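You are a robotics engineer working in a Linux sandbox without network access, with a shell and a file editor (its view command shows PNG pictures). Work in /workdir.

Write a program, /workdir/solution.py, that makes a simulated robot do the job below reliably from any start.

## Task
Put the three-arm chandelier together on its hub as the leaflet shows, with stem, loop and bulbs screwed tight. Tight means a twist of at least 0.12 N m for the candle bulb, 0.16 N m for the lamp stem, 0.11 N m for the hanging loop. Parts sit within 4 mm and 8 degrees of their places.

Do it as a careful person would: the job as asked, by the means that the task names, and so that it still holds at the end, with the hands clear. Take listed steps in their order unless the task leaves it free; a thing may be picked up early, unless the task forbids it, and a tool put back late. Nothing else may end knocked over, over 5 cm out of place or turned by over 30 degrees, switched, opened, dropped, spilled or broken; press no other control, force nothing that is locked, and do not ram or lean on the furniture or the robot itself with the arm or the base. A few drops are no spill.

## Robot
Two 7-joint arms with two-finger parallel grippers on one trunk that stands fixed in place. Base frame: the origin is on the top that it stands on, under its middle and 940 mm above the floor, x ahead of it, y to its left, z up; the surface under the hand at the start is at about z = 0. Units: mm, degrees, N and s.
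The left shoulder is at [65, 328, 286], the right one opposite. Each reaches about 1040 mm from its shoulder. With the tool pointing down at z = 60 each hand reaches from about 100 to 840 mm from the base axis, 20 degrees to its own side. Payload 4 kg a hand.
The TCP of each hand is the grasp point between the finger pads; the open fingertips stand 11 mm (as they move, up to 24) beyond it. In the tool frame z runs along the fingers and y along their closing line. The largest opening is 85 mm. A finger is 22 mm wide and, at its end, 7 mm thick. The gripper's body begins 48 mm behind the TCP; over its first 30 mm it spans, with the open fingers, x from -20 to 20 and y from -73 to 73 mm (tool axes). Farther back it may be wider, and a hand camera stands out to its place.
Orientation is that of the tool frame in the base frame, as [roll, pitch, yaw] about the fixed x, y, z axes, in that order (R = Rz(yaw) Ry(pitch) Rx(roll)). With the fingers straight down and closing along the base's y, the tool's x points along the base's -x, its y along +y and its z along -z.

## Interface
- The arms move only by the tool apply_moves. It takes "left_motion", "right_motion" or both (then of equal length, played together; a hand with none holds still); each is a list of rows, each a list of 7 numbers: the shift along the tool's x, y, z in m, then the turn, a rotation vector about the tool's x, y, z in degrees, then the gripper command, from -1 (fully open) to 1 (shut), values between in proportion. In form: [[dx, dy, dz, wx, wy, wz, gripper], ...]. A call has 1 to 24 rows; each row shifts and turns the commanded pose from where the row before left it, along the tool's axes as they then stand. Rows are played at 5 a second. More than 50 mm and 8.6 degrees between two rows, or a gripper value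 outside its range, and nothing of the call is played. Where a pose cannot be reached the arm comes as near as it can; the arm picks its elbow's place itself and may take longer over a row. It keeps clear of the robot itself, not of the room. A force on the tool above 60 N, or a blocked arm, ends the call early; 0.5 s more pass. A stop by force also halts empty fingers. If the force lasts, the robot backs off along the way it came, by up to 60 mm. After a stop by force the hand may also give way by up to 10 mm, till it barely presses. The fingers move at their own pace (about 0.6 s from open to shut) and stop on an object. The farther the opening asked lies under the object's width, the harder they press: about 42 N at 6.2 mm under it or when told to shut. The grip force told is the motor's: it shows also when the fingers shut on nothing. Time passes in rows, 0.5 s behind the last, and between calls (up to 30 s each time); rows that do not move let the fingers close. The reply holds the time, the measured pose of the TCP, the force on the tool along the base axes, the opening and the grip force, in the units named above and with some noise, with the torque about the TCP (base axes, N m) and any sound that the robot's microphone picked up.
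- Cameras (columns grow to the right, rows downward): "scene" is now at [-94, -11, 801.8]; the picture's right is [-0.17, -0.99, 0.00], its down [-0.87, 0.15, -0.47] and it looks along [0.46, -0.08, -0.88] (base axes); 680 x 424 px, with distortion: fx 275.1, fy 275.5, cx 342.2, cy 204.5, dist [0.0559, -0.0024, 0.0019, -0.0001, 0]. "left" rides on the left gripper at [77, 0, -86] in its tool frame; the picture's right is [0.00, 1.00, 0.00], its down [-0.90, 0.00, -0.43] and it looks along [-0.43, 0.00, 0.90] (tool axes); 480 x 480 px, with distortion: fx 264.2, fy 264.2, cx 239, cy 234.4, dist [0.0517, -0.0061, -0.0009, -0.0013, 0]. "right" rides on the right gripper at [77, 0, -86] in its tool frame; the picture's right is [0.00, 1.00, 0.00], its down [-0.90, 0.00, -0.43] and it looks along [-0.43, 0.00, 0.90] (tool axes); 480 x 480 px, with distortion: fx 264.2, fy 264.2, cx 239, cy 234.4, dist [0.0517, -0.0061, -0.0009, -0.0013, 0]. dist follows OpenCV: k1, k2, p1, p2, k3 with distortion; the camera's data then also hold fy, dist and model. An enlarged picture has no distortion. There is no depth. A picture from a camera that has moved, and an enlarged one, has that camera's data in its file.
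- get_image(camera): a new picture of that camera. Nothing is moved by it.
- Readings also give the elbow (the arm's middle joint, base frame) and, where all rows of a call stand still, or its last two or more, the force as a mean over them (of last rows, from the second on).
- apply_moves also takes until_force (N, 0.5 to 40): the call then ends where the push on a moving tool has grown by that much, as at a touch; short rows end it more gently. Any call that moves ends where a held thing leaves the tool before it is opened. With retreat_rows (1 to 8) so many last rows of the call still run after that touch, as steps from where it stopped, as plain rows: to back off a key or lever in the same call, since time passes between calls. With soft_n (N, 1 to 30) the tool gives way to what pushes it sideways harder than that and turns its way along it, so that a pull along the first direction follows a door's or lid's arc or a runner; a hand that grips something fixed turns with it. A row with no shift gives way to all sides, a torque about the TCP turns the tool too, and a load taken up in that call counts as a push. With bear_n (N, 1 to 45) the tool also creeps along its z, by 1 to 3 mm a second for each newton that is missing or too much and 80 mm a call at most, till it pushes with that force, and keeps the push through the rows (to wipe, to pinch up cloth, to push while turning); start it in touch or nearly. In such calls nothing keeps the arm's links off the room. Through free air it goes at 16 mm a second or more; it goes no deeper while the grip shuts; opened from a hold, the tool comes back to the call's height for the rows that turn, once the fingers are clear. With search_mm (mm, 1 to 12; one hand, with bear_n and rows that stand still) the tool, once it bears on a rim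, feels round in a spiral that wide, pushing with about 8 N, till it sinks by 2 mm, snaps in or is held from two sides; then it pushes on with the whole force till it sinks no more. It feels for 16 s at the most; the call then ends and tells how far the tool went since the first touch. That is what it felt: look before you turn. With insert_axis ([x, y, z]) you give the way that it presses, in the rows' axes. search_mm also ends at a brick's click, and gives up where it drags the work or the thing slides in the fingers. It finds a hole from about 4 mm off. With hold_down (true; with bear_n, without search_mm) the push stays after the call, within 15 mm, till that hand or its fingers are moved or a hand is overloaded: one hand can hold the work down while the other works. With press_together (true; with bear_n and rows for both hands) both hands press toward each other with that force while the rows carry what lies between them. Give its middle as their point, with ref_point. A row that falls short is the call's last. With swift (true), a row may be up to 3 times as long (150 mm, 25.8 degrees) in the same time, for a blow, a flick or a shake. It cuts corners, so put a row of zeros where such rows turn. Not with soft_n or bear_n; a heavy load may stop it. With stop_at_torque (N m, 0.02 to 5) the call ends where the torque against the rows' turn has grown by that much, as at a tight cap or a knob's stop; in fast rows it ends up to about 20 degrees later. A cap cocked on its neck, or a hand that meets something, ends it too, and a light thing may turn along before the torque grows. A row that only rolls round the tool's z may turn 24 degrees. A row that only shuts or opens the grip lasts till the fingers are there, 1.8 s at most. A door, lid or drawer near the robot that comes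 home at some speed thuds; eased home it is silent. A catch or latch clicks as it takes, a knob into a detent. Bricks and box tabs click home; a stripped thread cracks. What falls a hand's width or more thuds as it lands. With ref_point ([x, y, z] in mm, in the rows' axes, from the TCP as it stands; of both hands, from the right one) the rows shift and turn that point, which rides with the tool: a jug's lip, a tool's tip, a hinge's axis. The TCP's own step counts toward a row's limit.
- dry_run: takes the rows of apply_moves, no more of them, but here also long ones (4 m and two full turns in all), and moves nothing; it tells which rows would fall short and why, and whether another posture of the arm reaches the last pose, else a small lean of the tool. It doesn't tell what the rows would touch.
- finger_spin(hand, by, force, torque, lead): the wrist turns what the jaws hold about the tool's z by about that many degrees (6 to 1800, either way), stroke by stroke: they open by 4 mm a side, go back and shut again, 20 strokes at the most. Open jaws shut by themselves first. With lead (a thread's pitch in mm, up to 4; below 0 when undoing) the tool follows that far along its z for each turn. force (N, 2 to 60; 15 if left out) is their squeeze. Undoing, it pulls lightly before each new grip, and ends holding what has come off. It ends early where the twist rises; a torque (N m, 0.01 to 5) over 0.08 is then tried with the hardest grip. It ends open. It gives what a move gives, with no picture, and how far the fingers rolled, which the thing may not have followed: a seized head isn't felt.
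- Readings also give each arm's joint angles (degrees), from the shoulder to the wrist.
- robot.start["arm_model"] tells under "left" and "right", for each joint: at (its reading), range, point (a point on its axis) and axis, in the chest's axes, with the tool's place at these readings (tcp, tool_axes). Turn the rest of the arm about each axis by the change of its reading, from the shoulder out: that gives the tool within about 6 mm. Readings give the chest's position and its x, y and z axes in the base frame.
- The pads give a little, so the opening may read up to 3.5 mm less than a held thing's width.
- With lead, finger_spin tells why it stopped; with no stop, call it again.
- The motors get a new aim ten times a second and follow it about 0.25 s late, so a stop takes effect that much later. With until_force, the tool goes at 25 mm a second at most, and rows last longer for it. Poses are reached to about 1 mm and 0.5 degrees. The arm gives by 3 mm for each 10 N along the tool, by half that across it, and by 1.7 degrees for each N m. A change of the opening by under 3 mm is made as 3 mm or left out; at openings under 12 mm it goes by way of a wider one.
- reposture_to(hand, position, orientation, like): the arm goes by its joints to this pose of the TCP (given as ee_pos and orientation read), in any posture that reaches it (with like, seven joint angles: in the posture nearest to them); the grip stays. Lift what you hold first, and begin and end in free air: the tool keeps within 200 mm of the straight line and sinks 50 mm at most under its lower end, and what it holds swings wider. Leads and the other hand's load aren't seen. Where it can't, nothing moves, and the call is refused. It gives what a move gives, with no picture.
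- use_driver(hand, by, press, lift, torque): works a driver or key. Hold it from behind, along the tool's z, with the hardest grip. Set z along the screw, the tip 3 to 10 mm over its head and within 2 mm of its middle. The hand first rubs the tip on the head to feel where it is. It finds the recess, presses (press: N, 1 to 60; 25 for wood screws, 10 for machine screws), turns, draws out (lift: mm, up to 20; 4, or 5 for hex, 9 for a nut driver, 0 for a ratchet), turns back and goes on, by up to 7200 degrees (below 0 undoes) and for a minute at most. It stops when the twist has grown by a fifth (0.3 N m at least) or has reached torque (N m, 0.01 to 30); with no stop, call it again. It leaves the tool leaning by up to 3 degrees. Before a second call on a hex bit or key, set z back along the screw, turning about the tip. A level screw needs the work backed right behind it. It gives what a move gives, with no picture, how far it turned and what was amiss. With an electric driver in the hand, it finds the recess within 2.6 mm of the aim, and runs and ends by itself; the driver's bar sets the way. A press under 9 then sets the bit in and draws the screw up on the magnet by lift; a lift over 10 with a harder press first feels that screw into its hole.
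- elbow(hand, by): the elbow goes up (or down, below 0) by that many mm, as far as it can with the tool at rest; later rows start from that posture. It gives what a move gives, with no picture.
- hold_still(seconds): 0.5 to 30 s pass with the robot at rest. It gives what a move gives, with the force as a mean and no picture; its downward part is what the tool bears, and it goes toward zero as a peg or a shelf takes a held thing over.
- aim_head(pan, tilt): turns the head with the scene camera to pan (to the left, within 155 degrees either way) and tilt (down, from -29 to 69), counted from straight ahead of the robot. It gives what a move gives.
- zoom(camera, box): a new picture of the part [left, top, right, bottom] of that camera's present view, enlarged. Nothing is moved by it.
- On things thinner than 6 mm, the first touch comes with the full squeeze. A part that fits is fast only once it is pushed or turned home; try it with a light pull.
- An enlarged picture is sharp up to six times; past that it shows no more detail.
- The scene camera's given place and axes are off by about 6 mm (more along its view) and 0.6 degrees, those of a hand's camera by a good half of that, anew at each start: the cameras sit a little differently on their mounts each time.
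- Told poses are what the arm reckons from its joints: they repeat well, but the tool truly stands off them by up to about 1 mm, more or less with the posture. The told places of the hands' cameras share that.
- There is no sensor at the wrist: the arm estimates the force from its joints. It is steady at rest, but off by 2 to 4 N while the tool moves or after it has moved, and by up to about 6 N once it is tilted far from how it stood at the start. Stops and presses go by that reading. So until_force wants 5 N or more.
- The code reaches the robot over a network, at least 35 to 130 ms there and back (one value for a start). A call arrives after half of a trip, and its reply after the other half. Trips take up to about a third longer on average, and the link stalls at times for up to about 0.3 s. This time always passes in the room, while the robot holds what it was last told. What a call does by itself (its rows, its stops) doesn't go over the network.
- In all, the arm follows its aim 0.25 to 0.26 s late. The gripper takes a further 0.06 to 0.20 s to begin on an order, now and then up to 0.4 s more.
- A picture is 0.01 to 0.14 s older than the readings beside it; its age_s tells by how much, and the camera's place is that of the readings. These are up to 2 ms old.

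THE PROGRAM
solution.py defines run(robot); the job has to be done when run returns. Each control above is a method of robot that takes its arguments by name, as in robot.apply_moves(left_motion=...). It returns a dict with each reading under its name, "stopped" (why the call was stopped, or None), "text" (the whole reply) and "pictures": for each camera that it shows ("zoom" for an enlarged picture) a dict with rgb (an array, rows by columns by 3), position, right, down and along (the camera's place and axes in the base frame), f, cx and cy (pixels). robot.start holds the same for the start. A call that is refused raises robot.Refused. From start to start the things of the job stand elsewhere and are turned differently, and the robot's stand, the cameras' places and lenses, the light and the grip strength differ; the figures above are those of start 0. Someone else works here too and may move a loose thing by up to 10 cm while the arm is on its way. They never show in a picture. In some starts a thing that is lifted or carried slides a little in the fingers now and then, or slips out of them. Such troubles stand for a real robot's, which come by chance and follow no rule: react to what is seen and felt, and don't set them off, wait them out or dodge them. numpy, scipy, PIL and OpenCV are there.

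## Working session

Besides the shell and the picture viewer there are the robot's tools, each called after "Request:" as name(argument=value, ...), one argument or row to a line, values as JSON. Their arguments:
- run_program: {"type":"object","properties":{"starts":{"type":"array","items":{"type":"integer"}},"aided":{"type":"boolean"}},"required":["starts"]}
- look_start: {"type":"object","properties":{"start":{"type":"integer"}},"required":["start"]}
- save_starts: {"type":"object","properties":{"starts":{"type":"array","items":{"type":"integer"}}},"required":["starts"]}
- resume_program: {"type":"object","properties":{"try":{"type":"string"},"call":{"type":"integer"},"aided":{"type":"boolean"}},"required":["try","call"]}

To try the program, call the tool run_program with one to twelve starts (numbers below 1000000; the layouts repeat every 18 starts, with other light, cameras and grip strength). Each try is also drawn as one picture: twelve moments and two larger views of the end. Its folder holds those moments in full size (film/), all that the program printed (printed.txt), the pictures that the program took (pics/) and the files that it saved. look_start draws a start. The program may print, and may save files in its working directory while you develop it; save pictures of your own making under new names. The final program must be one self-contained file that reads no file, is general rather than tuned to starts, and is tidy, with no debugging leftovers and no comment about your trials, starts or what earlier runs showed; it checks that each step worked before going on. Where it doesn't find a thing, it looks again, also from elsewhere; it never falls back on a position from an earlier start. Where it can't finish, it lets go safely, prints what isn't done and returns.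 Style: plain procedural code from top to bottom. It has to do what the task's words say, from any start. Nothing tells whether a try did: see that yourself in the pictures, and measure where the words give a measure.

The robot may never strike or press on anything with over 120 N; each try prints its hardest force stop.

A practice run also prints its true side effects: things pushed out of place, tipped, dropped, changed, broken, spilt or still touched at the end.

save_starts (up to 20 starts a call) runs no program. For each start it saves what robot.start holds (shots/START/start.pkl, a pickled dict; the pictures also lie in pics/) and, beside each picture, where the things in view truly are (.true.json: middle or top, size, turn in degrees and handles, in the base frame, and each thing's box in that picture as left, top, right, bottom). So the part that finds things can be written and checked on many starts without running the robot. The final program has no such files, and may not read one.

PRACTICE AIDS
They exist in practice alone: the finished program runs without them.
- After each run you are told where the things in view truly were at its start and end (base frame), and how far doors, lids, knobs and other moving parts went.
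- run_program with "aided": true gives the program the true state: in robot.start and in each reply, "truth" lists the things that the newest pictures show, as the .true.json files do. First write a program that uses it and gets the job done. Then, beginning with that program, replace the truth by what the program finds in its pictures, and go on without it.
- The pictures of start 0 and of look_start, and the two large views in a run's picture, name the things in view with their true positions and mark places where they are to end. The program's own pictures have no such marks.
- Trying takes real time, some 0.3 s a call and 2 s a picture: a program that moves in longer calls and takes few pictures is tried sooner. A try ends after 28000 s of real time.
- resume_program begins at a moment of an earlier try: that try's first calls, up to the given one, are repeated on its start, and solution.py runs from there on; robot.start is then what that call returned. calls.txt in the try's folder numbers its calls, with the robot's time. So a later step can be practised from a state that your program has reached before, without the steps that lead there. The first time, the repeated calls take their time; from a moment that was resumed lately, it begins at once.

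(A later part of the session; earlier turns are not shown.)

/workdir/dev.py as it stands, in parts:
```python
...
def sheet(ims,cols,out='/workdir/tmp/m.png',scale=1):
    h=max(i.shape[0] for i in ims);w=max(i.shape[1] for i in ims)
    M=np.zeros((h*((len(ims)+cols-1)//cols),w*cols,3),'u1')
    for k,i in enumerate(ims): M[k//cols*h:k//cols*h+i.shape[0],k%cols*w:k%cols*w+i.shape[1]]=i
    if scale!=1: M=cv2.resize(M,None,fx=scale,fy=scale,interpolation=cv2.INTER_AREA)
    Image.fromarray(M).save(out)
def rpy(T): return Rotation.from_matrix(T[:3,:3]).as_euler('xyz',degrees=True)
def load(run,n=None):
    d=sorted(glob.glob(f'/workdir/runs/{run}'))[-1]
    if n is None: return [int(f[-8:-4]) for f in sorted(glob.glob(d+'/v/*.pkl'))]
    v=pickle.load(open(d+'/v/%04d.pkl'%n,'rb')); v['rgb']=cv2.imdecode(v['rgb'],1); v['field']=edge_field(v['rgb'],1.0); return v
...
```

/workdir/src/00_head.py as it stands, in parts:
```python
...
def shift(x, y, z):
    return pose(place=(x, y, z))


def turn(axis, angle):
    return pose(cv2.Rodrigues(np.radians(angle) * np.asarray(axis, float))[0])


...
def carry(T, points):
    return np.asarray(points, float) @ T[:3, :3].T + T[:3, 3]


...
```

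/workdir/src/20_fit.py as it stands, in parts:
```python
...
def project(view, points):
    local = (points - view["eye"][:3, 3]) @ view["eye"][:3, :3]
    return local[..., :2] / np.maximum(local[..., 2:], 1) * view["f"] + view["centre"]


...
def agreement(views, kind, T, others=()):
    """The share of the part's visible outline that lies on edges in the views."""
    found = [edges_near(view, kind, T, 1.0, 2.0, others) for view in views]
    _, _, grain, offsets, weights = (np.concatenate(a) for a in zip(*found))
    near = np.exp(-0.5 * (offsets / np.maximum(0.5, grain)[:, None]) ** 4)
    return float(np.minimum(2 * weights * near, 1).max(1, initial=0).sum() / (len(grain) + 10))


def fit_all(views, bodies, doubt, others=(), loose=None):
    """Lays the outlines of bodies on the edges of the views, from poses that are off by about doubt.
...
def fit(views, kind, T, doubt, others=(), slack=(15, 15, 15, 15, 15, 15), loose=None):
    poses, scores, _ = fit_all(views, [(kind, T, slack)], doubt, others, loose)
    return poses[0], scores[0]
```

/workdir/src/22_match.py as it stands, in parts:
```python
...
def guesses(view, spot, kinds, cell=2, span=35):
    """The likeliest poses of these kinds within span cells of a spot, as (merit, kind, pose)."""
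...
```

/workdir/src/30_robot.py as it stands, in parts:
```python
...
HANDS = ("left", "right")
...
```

```bash
cd /workdir && cat devtail.py exp1.py dev.py show.py t1.py
```

```text
# ======== development only
import pickle as _pk, time as _time, os as _os
np.set_printoptions(precision=2,suppress=True,linewidth=200)
_log=open('log.txt','w'); _n=[0]; _clock=[0]; TRUTH=[None]
def note(*a): print('[%d %.0f]'%(_n[0],_clock[0]),*a,file=_log,flush=True)
def rpy(T): return Rotation.from_matrix(T[:3,:3]).as_euler('xyz',degrees=True)
_call=call
_STD=('clock','left_','right_','chest','head pan','left joints','right joints')
def call(control,**k):
    r=_call(control,**k); _n[0]+=1
    _clock[0]=r.get('clock',_clock[0])
    if r.get('truth'): TRUTH[0]=r['truth']
    if control not in('zoom','dry_run','get_image'):
        h=k.get('hand') or ('left' if 'left_motion' in k else 'right')
        extra=[l for l in r['text'].split('\n') if not l.startswith(_STD)]
        s=hands[h]
        note('   .',control,h[0],{a:(len(b) if a.endswith('motion') else b) for a,b in k.items() if a not in('hand','position','orientation','like')},s['tool'][:3,3],'F',s['force'],'M',s['torque'],'w',s['width'],'g',r.get(h+'_grip_force'),'j7',s['joints'][6],r['stopped'] or '',extra or '')
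    elif control=='dry_run' and 'every row' not in r['text']: note('   . dry',r['text'][:260])
    return r
_snap=snap; _views=[]
def snap(*a):
    v=_snap(*a); v['n']=_n[0]
    _os.makedirs('v',exist_ok=True)
    d={k:x for k,x in v.items() if k!='field'}; d['rgb']=cv2.imencode('.jpg',v['rgb'],[1,98,cv2.IMWRITE_JPEG_SAMPLING_FACTOR,cv2.IMWRITE_JPEG_SAMPLING_FACTOR_444])[1]; d['truth']=TRUTH[0]; d['state']=(hands,things,cameras)
    _pk.dump(d,open('v/%04d.pkl'%_n[0],'wb'))
    return v
def truth(name): return [(t['centre'],t['yaw'],t['tilt']) for t in TRUTH[0] or [] if name in t['name']]
def go(h,*goals):
    for G in goals:
        for e in (0,360,-360):
            rows=rows_along([hands[h]['aim'],*sweep(hands[h]['aim'],G,e,100,30)],hands[h]['opening'])
            if 'every row' in call('dry_run',**{h+'_motion':rows})['text']: break
        else: note('NO WAY'); e=0
        play(h,sweep(hands[h]['aim'],G,e)+[G])
def repost(h,G,like):
    call('reposture_to',hand=h,position=G[:3,3].tolist(),orientation=rpy(G).tolist(),like=like); hands[h]['aim']=G
    note('J',hands[h]['joints'],hands[h]['elbow'])
def run(robot):
    connect(robot); TRUTH[0]=robot.start['truth']
    for h in HANDS:
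        o=OUTWARD[h]
        repost(h,frame(-Z,X,(380,0,400)+o*520),[30,15,0,85,0,80,0])
    V=snap('scene',(357,-50,60),450)
    hub=max([g for x in (220,360,500) for y in (-260,-120,20,160) for g in guesses(V,(x,y),['hub'])],key=lambda g:g[0])[2]; _pk.dump(hub,open('hub.pkl','wb')); hub=hub[:3,3]
    for x in (210,490):
        for y in (-300,0,300): snap('scene',(x,hub[1]+y,20),290)
    for h in HANDS:
        o=OUTWARD[h]; note('dance',h)
        for z,x,d in ((-Z,X,240),(-Z,X,90),(-Z,-o,90),(-Z,-X,90),(-Z,-X-o,240),(-Z-o*.6,-X,110),(-Z+X*.5,-o,110)):
            go(h,frame(z,x,hub)@shift(0,0,-d)); snap(h,hub+Z*5,110); note('J',hands[h]['joints'],hands[h]['elbow'])
        note('scan',h)
        for x,y in ((0,150),(-180,150),(-180,340),(0,340),(160,340),(160,150)):
            spot=np.array([hub[0]+x,hub[1],20])+o*y
            G=frame(-Z,X,spot+Z*370-X*x*.25)
            go(h,G); snap(h,spot,400); note('J',hands[h]['joints'],hands[h]['elbow'])
            if x==0: snap(h,hub+o*240,900)
        G=frame(-Z-o,o,hub*(1,1,0)+o*290+Z*290); go(h,G); note('J',hands[h]['joints'],hands[h]['elbow'])
        snap(h,hub+Z*5,110)
        repost(h,G,[35,10,0,110,-45,80,-30]); snap(h,hub+Z*5,110)
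import glob,pickle,json,sys,time
from PIL import Image
for _f in sorted(glob.glob('/workdir/src/*.py')): exec(compile(open(_f).read(),_f,'exec'),globals())
np.set_printoptions(precision=2,suppress=True,linewidth=160)
def mkview(p,hand=None,corr=np.eye(4)):
    told=pose(np.stack([p['right'],p['down'],p['along']],1),p['position'])
    return dict(rgb=p['rgb'],told=told,eye=told@corr,f=p['f'],centre=np.array([p['cx'],p['cy']]),hands=[],field=edge_field(p['rgb'],1.0),camera=hand)
def draw(view,items,scale=1,step=1.5):
    im=cv2.resize(view['rgb'],None,fx=scale,fy=scale,interpolation=cv2.INTER_CUBIC).copy()
    for n,(k,T) in enumerate(items):
        _,px,_=seen_outline(view,k,T,step)
        for u,v in (px+.5)*scale-.5: cv2.circle(im,(int(round(u*16)),int(round(v*16))),12,[(0,255,0),(255,0,255),(0,255,255),(255,255,0),(255,60,60)][n%5],-1,cv2.LINE_AA,4)
    return im
def sheet(ims,cols,out='/workdir/tmp/m.png',scale=1):
    h=max(i.shape[0] for i in ims);w=max(i.shape[1] for i in ims)
    M=np.zeros((h*((len(ims)+cols-1)//cols),w*cols,3),'u1')
    for k,i in enumerate(ims): M[k//cols*h:k//cols*h+i.shape[0],k%cols*w:k%cols*w+i.shape[1]]=i
    if scale!=1: M=cv2.resize(M,None,fx=scale,fy=scale,interpolation=cv2.INTER_AREA)
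    Image.fromarray(M).save(out)
def rpy(T): return Rotation.from_matrix(T[:3,:3]).as_euler('xyz',degrees=True)
def load(run,n=None):
    d=sorted(glob.glob(f'/workdir/runs/{run}'))[-1]
    if n is None: return [int(f[-8:-4]) for f in sorted(glob.glob(d+'/v/*.pkl'))]
    v=pickle.load(open(d+'/v/%04d.pkl'%n,'rb')); v['rgb']=cv2.imdecode(v['rgb'],1); v['field']=edge_field(v['rgb'],1.0); return v
def label(im,t): im=im.copy(); cv2.putText(im,str(t),(4,22),0,.7,(255,255,0),2); return im
exec(open('/workdir/dev.py').read())
run=sys.argv[1]; cols=int(sys.argv[2]); sc=float(sys.argv[3]); N=load(run)
if len(sys.argv)>4: N=[n for n in N if any((int(a.split('-')[0])<=n<=int(a.split('-')[-1])) for a in sys.argv[4:])]
sheet([label(load(run,n)['rgb'],n) for n in N],cols,scale=sc)
exec(open('dev.py').read())
ims=[]
for run in ('020_start0','020_start1'):
    v=load(run,3); t=time.time()
    G=sorted([g for x in (220,360,500) for y in (-260,-120,20,160) for g in guesses(v,(x,y),['hub'])],key=lambda g:-g[0])
    print(time.time()-t)
    for m,k,T in G[:5]:
        T2,s=fit([v],k,T,3,slack=(10,10,3,1,1,15)); print(round(m,1),T[:3,3],T2[:3,3],rpy(T2),round(s,2))
    ims.append(draw(v,[('hub',G[0][2])]))
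sheet(ims,2)
```

```bash
cd /workdir && python3 show.py 023_start3 4 0.75 12 15 18 21 24 27 30 53 33 37 40 43 47 50 34 44 && cp tmp/m.png tmp/m1.png && python3 show.py 023_start3 3 0.75 4-9 && cat exp0.py
```

```text
DOWN=frame(-Z,-X)
def begin(robot):
    st=robot.start
    class R0: start=_pk.load(open('/workdir/shots/0/start.pkl','rb'))
    connect(R0); link['robot']=robot; take_readings(st)
    c=_pk.load(open('/workdir/tmp/corr0.pkl','rb'))
    for h in HANDS: hands[h]['correction']=c[h]; hands[h]['aim']=hands[h]['tool']; hands[h]['opening']=0 if st[h+'_grip_force']>5 else hands[h]['width']
def go(h,*goals):
    for G in goals:
        for e in (0,360,-360):
            rows=rows_along([hands[h]['aim'],*sweep(hands[h]['aim'],G,e,100,30)],hands[h]['opening'])
            if 'every row' in call('dry_run',**{h+'_motion':rows})['text']: break
        else: note('NO WAY'); e=0
        play(h,sweep(hands[h]['aim'],G,e))
P=_pk.load(open('/workdir/tmp/P0.pkl','rb'))
HUB=shift(357.3,1.6,82)@turn(Z,178.1)
def look_pose(h,target,az,el,dist):
    # camera at azimuth az / elevation el from the target, camera side up
    d=np.array([np.cos(np.radians(az))*np.cos(np.radians(el)),np.sin(np.radians(az))*np.cos(np.radians(el)),np.sin(np.radians(el))])
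    T=frame(-d,Z)@turn(Y,12); T[:3,3]=np.array(target)+d*dist-T[:3,:3]@hands[h]['mount'][:3,3]; return T
def d6(A,B): D=inverse(A)@B; return np.r_[D[:3,3],rpy(D)]
def still(h,n,**k): return call('apply_moves',**{h+'_motion':[[0,0,0,0,0,0,float(np.clip(1-hands[h]['opening']/42.5,-1,1))]]*n},**k)
def watch(h):
    s=1 if h=='left' else -1
    return frame(unit(np.array([0,-s*.4,-1])),s*Y,(390,s*300,250))
def head_snap(target,size):
    p=_pk.load(open('/workdir/shots/0/start.pkl','rb'))['pictures']['scene']
    cam=dict(eye=camera_pose(p),f=p['f'],centre=np.array([p['cx'],p['cy']]))
    u,v=project(cam,np.asarray(target,float)); half=max(36,cam['f']*size/2/carry(inverse(cam['eye']),target)[2])
    return enlarge('scene',[u-half*1.6,v-half,u+half*1.6,v+half])
def three(h,target,size):
    return [snap(h,target,size),snap(OTHER[h],target,size),head_snap(target,size)]
def LOOSE(h): return {OTHER[h]:(2,2,2,.1,.1,.1),'scene':(8,8,8,.3,.3,.3)}
def settle_to(h,G,**k):
    r=play(h,sweep(hands[h]['aim'],G,stride=25)+[G],**k); return r
def measure(h,kind,inh,tkind,Tt,seat,doubt=2):
    T=hands[h]['tool']@inh; c=(T[:3,3]+carry(Tt,seat))/2+Z*10
    V=three(h,c,130)
    if 'sc' in link: V[2]['eye']=V[2]['eye']@link['sc']
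    else: V=V[:2]
    (T,Tt),s,c=fit_all(V,[(kind,T,(3,3,3,4,4,4)),(tkind,Tt,(2,2,2,1,1,1))],doubt,loose=LOOSE(h))
    inh=inverse(hands[h]['tool'])@T
    note('M',kind,np.round(s,2),'rel',carry(inverse(Tt@shift(*seat)),T[:3,3]),'inh',inh[:3,3],np.degrees(inh[:2,2]),'target',carry(Tt,seat),np.degrees(Tt[:2,2]))
    return inh,Tt
def keep(**k):
    try: d=_pk.load(open('/workdir/tmp/keep.pkl','rb'))
    except Exception: d={}
    d.update(k); _pk.dump(d,open('/workdir/tmp/keep.pkl','wb')); return d
def tool_for(h,inh,place,axis):
    now=hands[h]['tool']@inh
    return frame(axis,now[:3,0],place)@inverse(inh)
def watch(h):
    s=1 if h=='left' else -1
    return frame(unit(np.array([0,-s*1.,-1])),s*Y,(380,s*260,290))
def pick_pass(kind,T,zg,ztcp,op,R,op2,flip=1,depth=60):
    g,r='right','left'
    c=carry(T,(0,0,zg)); G=frame(-Z,T[:3,2]*flip,(c[0],c[1],ztcp))
    hands[g]['opening']=op
    go(g,shift(0,0,200)@G); glide(g,shift(0,0,80)@G); still(g,1)
    T2,s=fit([snap(g,middle(kind,T),140)],kind,T,2,slack=(.3,5,5,10,1,1) if kind!='loop' else (5,.3,5,1,10,1)); note('E moved',d6(T,T2),s); T=T2
    c=carry(T,(0,0,zg)); G=frame(-Z,T[:3,2]*flip,(c[0],c[1],ztcp))
    glide(g,shift(0,0,25)@G);glide(g,G,until_force=10); set_fingers(g,0)
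    inh=inverse(hands[g]['tool'])@T
    glide(g,shift(0,0,230)@G)
    W=frame((0,1,-1),np.array((0,1,1))*flip,(400,200,220))
    hands[r]['opening']=op2
    if R is None:
        Pp=W@inh; RR=frame(-Pp[:3,2],-X,carry(Pp,(0,0,depth)))
    else:
        RR=W@inh@R
        if RR[2,0]<0 and abs(RR[2,0])>.4 or RR[0,0]>.5: R=R@turn(Z,180); RR=W@inh@R
    go(r,RR@shift(0,0,-100))
    go(g,shift(0,0,50)@W,W); still(g,1)
    T=hands[g]['tool']@inh
    T2,s=fit([snap(r,middle(kind,T),140),snap(g,middle(kind,T),140)],kind,T,2,slack=(3,3,3,4,4,4),loose={g:(1.5,1.5,1.5,.1,.1,.1)}); note('E at handover',d6(T,T2),s); T=T2
    RR=frame(-T[:3,2],-X,carry(T,(0,0,depth))) if R is None else T@R
    glide(r,RR@shift(0,0,-60)); glide(r,RR,until_force=8); still(r,1)
    three(r,middle(kind,T),200)
    set_fingers(r,0); still(g,1); inh=inverse(hands[r]['tool'])@T
    set_fingers(g,op); glide(g,hands[g]['aim']@shift(0,0,-90)); go(g,watch(g))
    return inh
def strokes(h,kind,op,lead,n,tq=0.25):
    for k in range(n):
        A=hands[h]['aim']
        r=play(h,[A@turn(Z,a)@shift(0,0,a/360*lead) for a in np.linspace(0,180,19)[1:]],stop_at_torque=tq)
        snap(OTHER[h],hands[h]['tool'][:3,3]-Z*30,170); note('E',k,[t for t in truth(kind) if t[0][2]>100],truth('lamp hub'),'rolled',rpy(inverse(A)@hands[h]['tool'])[2])
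        if r: break
        set_fingers(h,op); A=hands[h]['aim']
        play(h,[A@turn(Z,-a) for a in np.linspace(0,180,9)[1:]]); set_fingers(h,0)
def curve(h,kind,steps,lim=.5):
    for st in steps:
        G=hands[h]['aim']@turn(Z,st)
        r=_call('apply_moves',left_motion=rows_along([hands[h]['aim'],G,G],hands[h]['opening'])); hands[h]['aim']=G; _n[0]+=1
        snap('right',hands[h]['tool'][:3,3]-30*Z,400)
        note('E',st,'tool yaw %.1f'%rpy(hands[h]['tool'])[2],'Mz',hands[h]['torque'][2],[t for t in truth(kind) if t[0][2]>100],truth('stem')[0][1],truth('lamp hub')[0][1],[l for l in r['text'].split('\n') if not l.startswith(_STD)])
        if hands[h]['torque'][2]>lim and st>0: break
def rundown(h,kind,op,lead):
    s=hands[h]; home=s['aim']; at=0; total=0
    for k in range(60):
        if at>=179:
            set_fingers(h,op); A=s['aim']; play(h,[A@turn(Z,-a) for a in np.linspace(0,180,9)[1:]]); set_fingers(h,0); at-=180; total+=180
        P_=lambda a: home@turn(Z,a)@shift(0,0,(a+total)/360*lead)
        r=play(h,[P_(a) for a in np.arange(at+5,max(181,at+6),5)],stop_at_torque=float(max(.08,.3-s['torque'][2])))
        at=(rpy(inverse(home)@s['tool'])[2]+90)%360-90
        if r:
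            at+=2; play(h,[P_(at)]*2); note('E stop at',total+at,s['torque'][2],'j7',s['joints'][6])
            if s['torque'][2]>.27: break
    held=s['torque'][2]; set_fingers(h,op); note('E twist',held-s['torque'][2]); set_fingers(h,0)
```

View /workdir/tmp/m1.png

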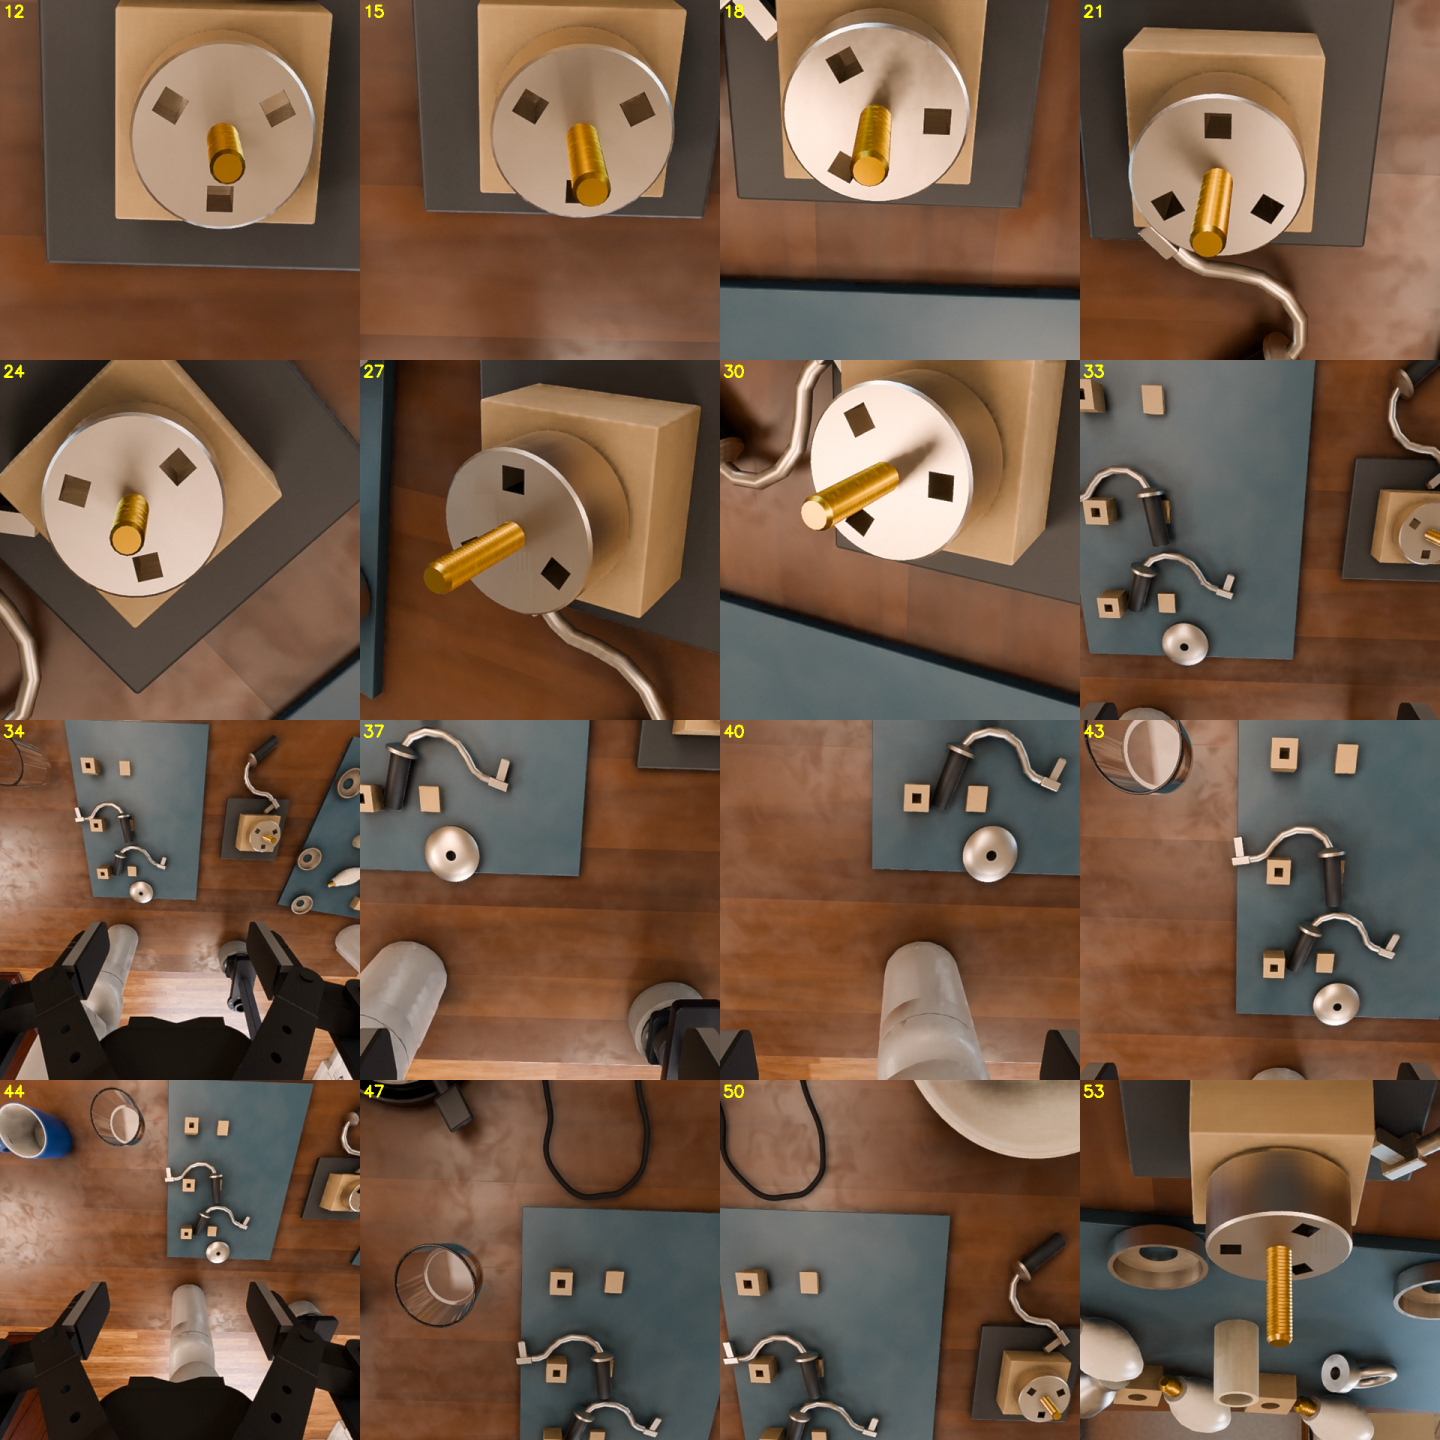

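View /workdir/tmp/m.png

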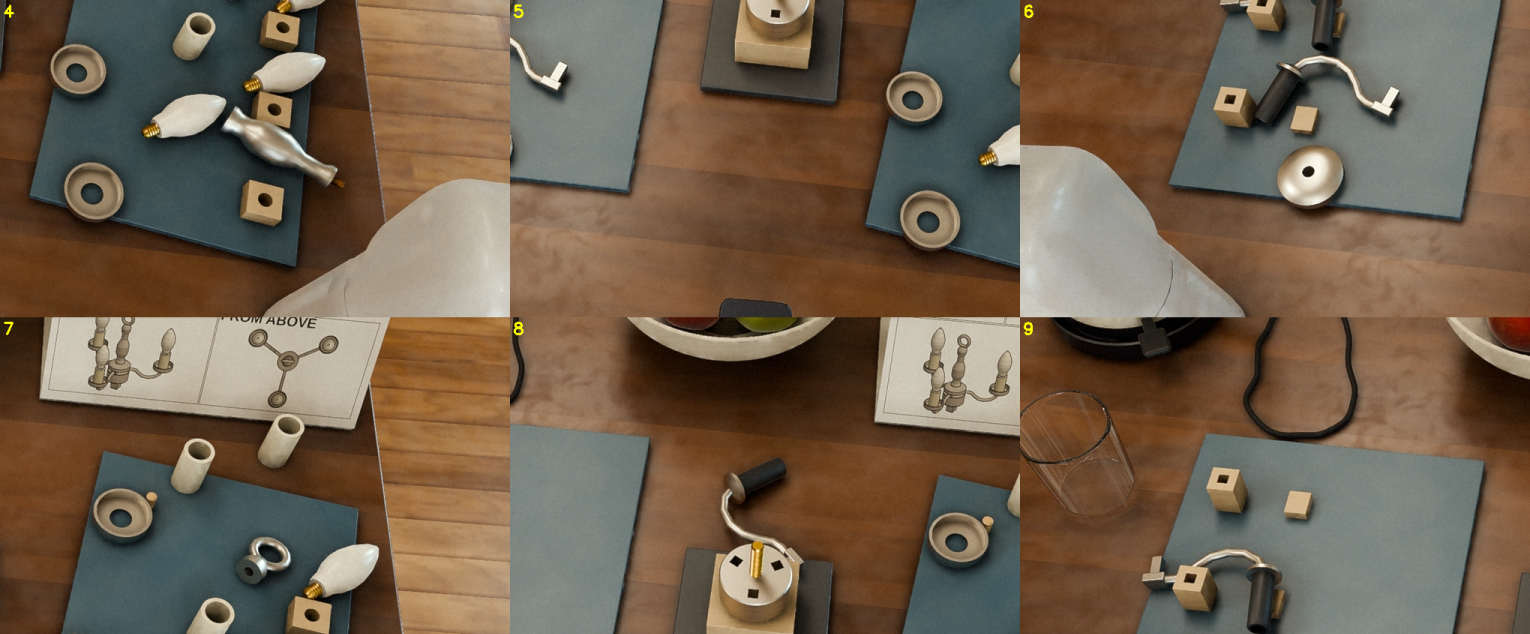

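```bash
cd /workdir && cat > t2.py <<'E'
exec(open('dev.py').read())
RUNS=['023_start%d'%s for s in (0,2,3,4,5,6,7,8,9,10,11,12)]
D={'left':[12,15,18,21,24,27,30],'right':[58,61,64,67,70,73,76]}
out={}
for run in RUNS[int(sys.argv[1])::2]:
    hub=pickle.load(open(f'runs/{run}/hub.pkl','rb')); t=time.time(); C={}; H={}
    for h in HANDS:
        V=[]; corr=np.eye(4); sc=[]
        for n in D[h]:
            v=load(run,n); v['eye']=v['eye']@corr; V.append(v)
            if len(V)==1:
                hub=max(guesses(v,hub[:3,3],['hub'],span=15),key=lambda g:g[0])[2]
                hub,s=fit(V,'hub',hub,2,slack=(10,10,5,.5,.5,15)); sc.append(s); continue
            (hub,),s,c=fit_all(V,[('hub',hub,(10,10,10,1,1,5))],4 if len(V)<4 else 2,loose={h:(4,4,4,.5,.5,.5)})
            for u in V: u['eye']=u['eye']@c[h]
            corr=corr@c[h]; sc.append(agreement([v],'hub',hub))
        (hub,),s,c=fit_all(V,[('hub',hub,(10,10,10,1,1,5))],.5,loose={h:(4,4,4,.5,.5,.5)}); corr=corr@c[h]
        C[h]=corr; H[h]=hub
        print(run[4:],h[0],np.array(sc),corr[:3,3],rpy(corr),hub[:3,3],rpy(hub),round(time.time()-t,1),flush=True)
    pickle.dump((C,H),open(f'runs/{run}/cal.pkl','wb'))
E
export OMP_NUM_THREADS=1 OPENBLAS_NUM_THREADS=1; python3 t2.py 0 > tmp/a.txt & python3 t2.py 1 > tmp/b.txt; wait; cat tmp/a.txt tmp/b.txt
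```

```text
start0 l [0.33 0.83 0.86 0.87 0.86 0.77 0.87] [-3.01 -1.12 -0.72] [0.02 0.01 0.45] [356.7    2.73  81.83] [ 0.16  0.07 57.73] 1.1
start0 r [0.83 0.8  0.73 0.85 0.8  0.82 0.83] [-0.18  1.3   6.31] [ 0.26  0.13 -0.41] [357.54   0.77  82.06] [-0.11  0.24 58.58] 2.0
start3 l [0.84 0.87 0.9  0.87 0.88 0.79 0.86] [ 1.13  3.52 -3.99] [-0.13 -0.38  0.25] [356.51   2.03  81.9 ] [ 0.1   0.13 57.83] 0.9
start3 r [0.85 0.86 0.74 0.89 0.83 0.87 0.82] [-3.5  -3.19  1.62] [ 0.01  0.23 -0.31] [357.34   2.15  81.57] [ 0.04  0.15 58.31] 1.8
start5 l [0.85 0.85 0.86 0.85 0.85 0.85 0.86] [-1.28 -0.12 -2.59] [ 0.23 -0.27  0.56] [356.94   1.5   82.47] [-0.04  0.14 57.82] 0.9
start5 r [0.25 0.83 0.71 0.86 0.78 0.85 0.82] [ 2.33 -0.16 -7.71] [-0.18  0.53 -0.46] [356.82   1.43  82.3 ] [-0.07  0.21 58.34] 1.8
start7 l [0.82 0.81 0.85 0.85 0.86 0.8  0.84] [ 2.3   0.52 -2.02] [-0.05  0.23 -0.17] [356.9    1.86  81.93] [-0.    0.08 57.64] 0.9
start7 r [0.8  0.82 0.8  0.85 0.8  0.86 0.81] [-4.54  2.39  7.58] [-0.07 -0.26 -0.2 ] [357.38   2.29  81.14] [-0.06  0.14 58.23] 1.8
start9 l [0.86 0.85 0.86 0.87 0.88 0.8  0.86] [-1.87  0.66  2.53] [0.13 0.05 0.18] [356.85 -97.51  82.02] [ 0.09 -0.02 57.74] 0.9
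start9 r [0.85 0.84 0.71 0.86 0.83 0.86 0.83] [ 0.06 -0.58  8.22] [-0.03  0.48 -0.53] [357.92 -97.13  81.06] [-0.07 -0.04 58.54] 1.8
start11 l [0.24 0.78 0.82 0.81 0.83 0.74 0.81] [-2.63 -0.95 -6.94] [ 0.01 -0.32  0.01] [357.19   2.44  82.54] [-0.02 -0.01 57.98] 0.9
start11 r [0.79 0.81 0.7  0.84 0.8  0.83 0.76] [-6.61  0.19  1.43] [ 0.25  0.04 -0.36] [356.7    2.    81.66] [ 0.02  0.08 58.53] 1.8
start2 l [0.81 0.81 0.77 0.82 0.83 0.74 0.77] [ 2.38  1.72 -0.53] [0.13 0.03 0.01] [356.69   1.31  82.48] [-0.03  0.23 57.95] 1.1
start2 r [0.78 0.81 0.71 0.84 0.8  0.76 0.72] [-0.61  2.04  4.41] [ 0.07 -0.   -0.19] [356.62   1.43  81.18] [-0.01  0.12 58.16] 2.0
start4 l [0.84 0.85 0.86 0.82 0.86 0.83 0.85] [-5.33 -0.46  3.61] [ 0.3  -0.21  0.58] [357.15   2.09  81.55] [ 0.12  0.11 57.84] 1.0
start4 r [0.84 0.85 0.74 0.84 0.79 0.85 0.81] [-1.53 -0.59  2.84] [-0.01  0.09 -0.04] [356.81   2.54  81.35] [ 0.08  0.08 58.13] 1.9
start6 l [0.82 0.82 0.85 0.84 0.89 0.78 0.83] [-0.96 -1.89  4.02] [ 0.42 -0.3   0.44] [357.99   1.56  81.13] [-0.12  0.17 57.93] 0.9
start6 r [0.85 0.82 0.75 0.86 0.81 0.83 0.83] [ 0.29 -0.98 -1.57] [ 0.    0.07 -0.29] [356.92   1.36  81.76] [-0.08  0.28 58.31] 1.9
start8 l [0.78 0.82 0.83 0.88 0.9  0.78 0.82] [-5.18  1.13  1.61] [-0.31 -0.32  0.55] [356.81 -97.83  82.36] [ 0.04  0.1  57.96] 0.9
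start8 r [0.81 0.83 0.75 0.87 0.85 0.86 0.81] [-4.97 -0.15  1.1 ] [ 0.28  0.15 -0.23] [356.69 -98.45  82.24] [ 0.04  0.19 58.22] 1.8
start10 l [0.3  0.79 0.83 0.88 0.89 0.8  0.84] [ 3.83  1.05 -6.24] [ 0.32 -0.16  0.68] [356.16 -97.17  81.47] [ 0.21  0.03 57.6 ] 0.9
start10 r [0.82 0.81 0.74 0.87 0.82 0.82 0.82] [-2.24 -2.92  0.04] [-0.23  0.22  0.07] [357.13 -97.81  81.58] [ 0.03  0.05 58.28] 1.8
start12 l [0.82 0.84 0.86 0.87 0.84 0.8  0.84] [-1.13 -0.26  1.13] [ 0.16 -0.13  0.57] [357.16   2.29  81.81] [ 0.03  0.17 57.88] 0.9
start12 r [0.81 0.84 0.73 0.87 0.8  0.86 0.83] [-4.24  1.04  1.13] [-0.15  0.36 -0.6 ] [357.29   1.24  81.36] [-0.05  0.22 58.51] 1.8
```

```bash
cd /workdir && cat >> dev.py <<'E'
RUNS=['023_start%d'%s for s in (0,2,3,4,5,6,7,8,9,10,11,12)]
def cload(run,n):
    v=load(run,n); C=pickle.load(open(f'/workdir/runs/{run}/cal.pkl','rb'))[0]
    v['eye']=v['eye']@C.get(v['camera'],np.eye(4)); return v
def alltruth(run):
    out={}
    for n in load(run):
        for t in pickle.load(open(f'/workdir/runs/{run}/v/%04d.pkl'%n,'rb'))['truth']: out[(t['name'],tuple(t['centre']))]=t
    return list(out.values())
def ortho(v,P,hx,hy,s=2):
    x,y=np.meshgrid(np.arange(-hx*s,hx*s+1)/s,np.arange(hy*s,-hy*s-1,-1)/s)
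    im=cv2.remap(v['rgb'],project(v,carry(P,np.stack([x,y,0*x],-1))).astype('f4'),None,cv2.INTER_CUBIC)
    for a in range(-hx//20*20,hx+1,20):
        for b in range(-hy//20*20,hy+1,20): cv2.circle(im,((a+hx)*s,(hy-b)*s),2 if a%100==0 and b%100==0 else 1,(0,255,0) if a and b else (255,0,0),-1)
    return im
E
cat > t3.py <<'E'
exec(open('dev.py').read())
run='023_start3'; TR=alltruth(run)
for t in TR: print(t['name'],t['centre'],t['size'],t['yaw'],t['tilt'])
ims=[]
for name,n,zs in(('lamp arm board',43,(9,41)),('lamp trim board',89,(9,27))):
    t=[t for t in TR if t['name']==name][0]
    for z in zs: ims.append(ortho(cload(run,n),shift(*t['centre'][:2],z)@turn(Z,t['yaw']),160,200))
sheet(ims,2)
E
python3 t3.py
```

```text
lamp arm [460.0, -9.0, 16.0] [120.0, 30.0, 86.0] 39.0 96
drip cup [178.0, -146.0, 15.0] [52.0, 52.0, 13.0] -102.0 0
candle sleeve [541.0, -321.0, 23.0] [27.0, 27.0, 46.0] 159.0 0
lamp arm [284.0, 260.0, 19.0] [120.0, 30.0, 86.0] 70.0 96
drip cup [296.0, -133.0, 15.0] [52.0, 52.0, 13.0] -164.0 0
candle sleeve [498.0, -235.0, 32.0] [27.0, 27.0, 46.0] -84.0 0
lamp arm [374.0, 324.0, 22.0] [120.0, 30.0, 86.0] -83.0 89
drip cup [449.0, -174.0, 15.0] [52.0, 52.0, 13.0] 163.0 0
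candle sleeve [335.0, -240.0, 32.0] [27.0, 27.0, 46.0] 49.0 0
hub cover [211.0, 260.0, 17.0] [58.0, 58.0, 16.0] -4.0 0
candle bulb [253.0, -228.0, 26.0] [35.0, 35.0, 86.0] 27.0 90
candle bulb [401.0, -359.0, 26.0] [35.0, 35.0, 86.0] -141.0 90
candle bulb [306.0, -325.0, 26.0] [35.0, 35.0, 86.0] -155.0 90
lamp stem [229.0, -317.0, 24.0] [32.0, 32.0, 112.0] -30.0 90
hanging loop [416.0, -298.0, 17.0] [40.0, 24.0, 53.0] 47.0 101
mug [458.0, 629.0, 47.0] [116.0, 78.0, 95.0] 108.0 0
lamp hub [357.0, 2.0, 73.0] [58.0, 58.0, 98.0] -92.0 0
lamp arm board [370.0, 249.0, 20.0] [265.0, 360.0, 41.0] -92.0 0
tumbler [482.0, 458.0, 46.0] [80.0, 78.0, 92.0] -92.0 0Traceback (most recent call last):
  File "/workdir/t3.py", line 3, in <module>
    for t in TR: print(t['name'],t['centre'],t['size'],t['yaw'],t['tilt'])
                                             ~^^^^^^^^
KeyError: 'size'
```

View /workdir/tmp/m.png

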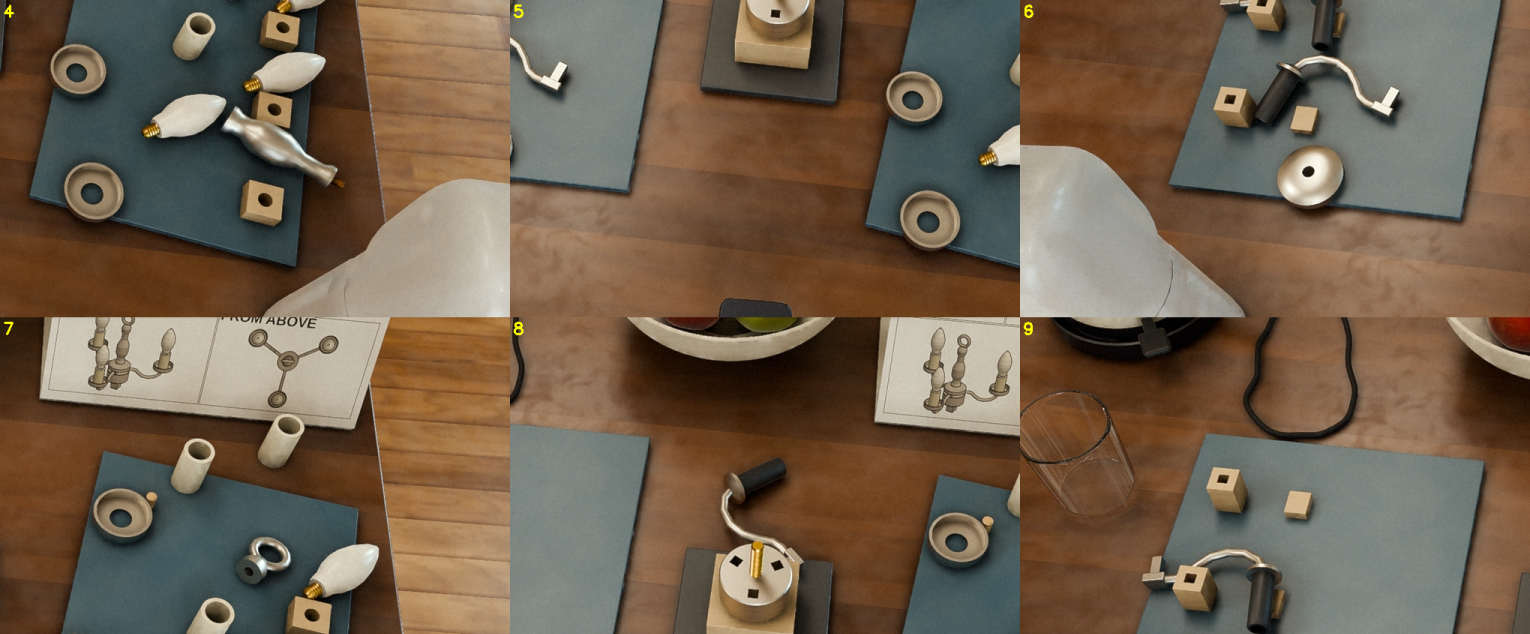

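```bash
cd /workdir && sed -i '/^for t in TR: print/d' t3.py && python3 t3.py
```

```text
(no output)
```

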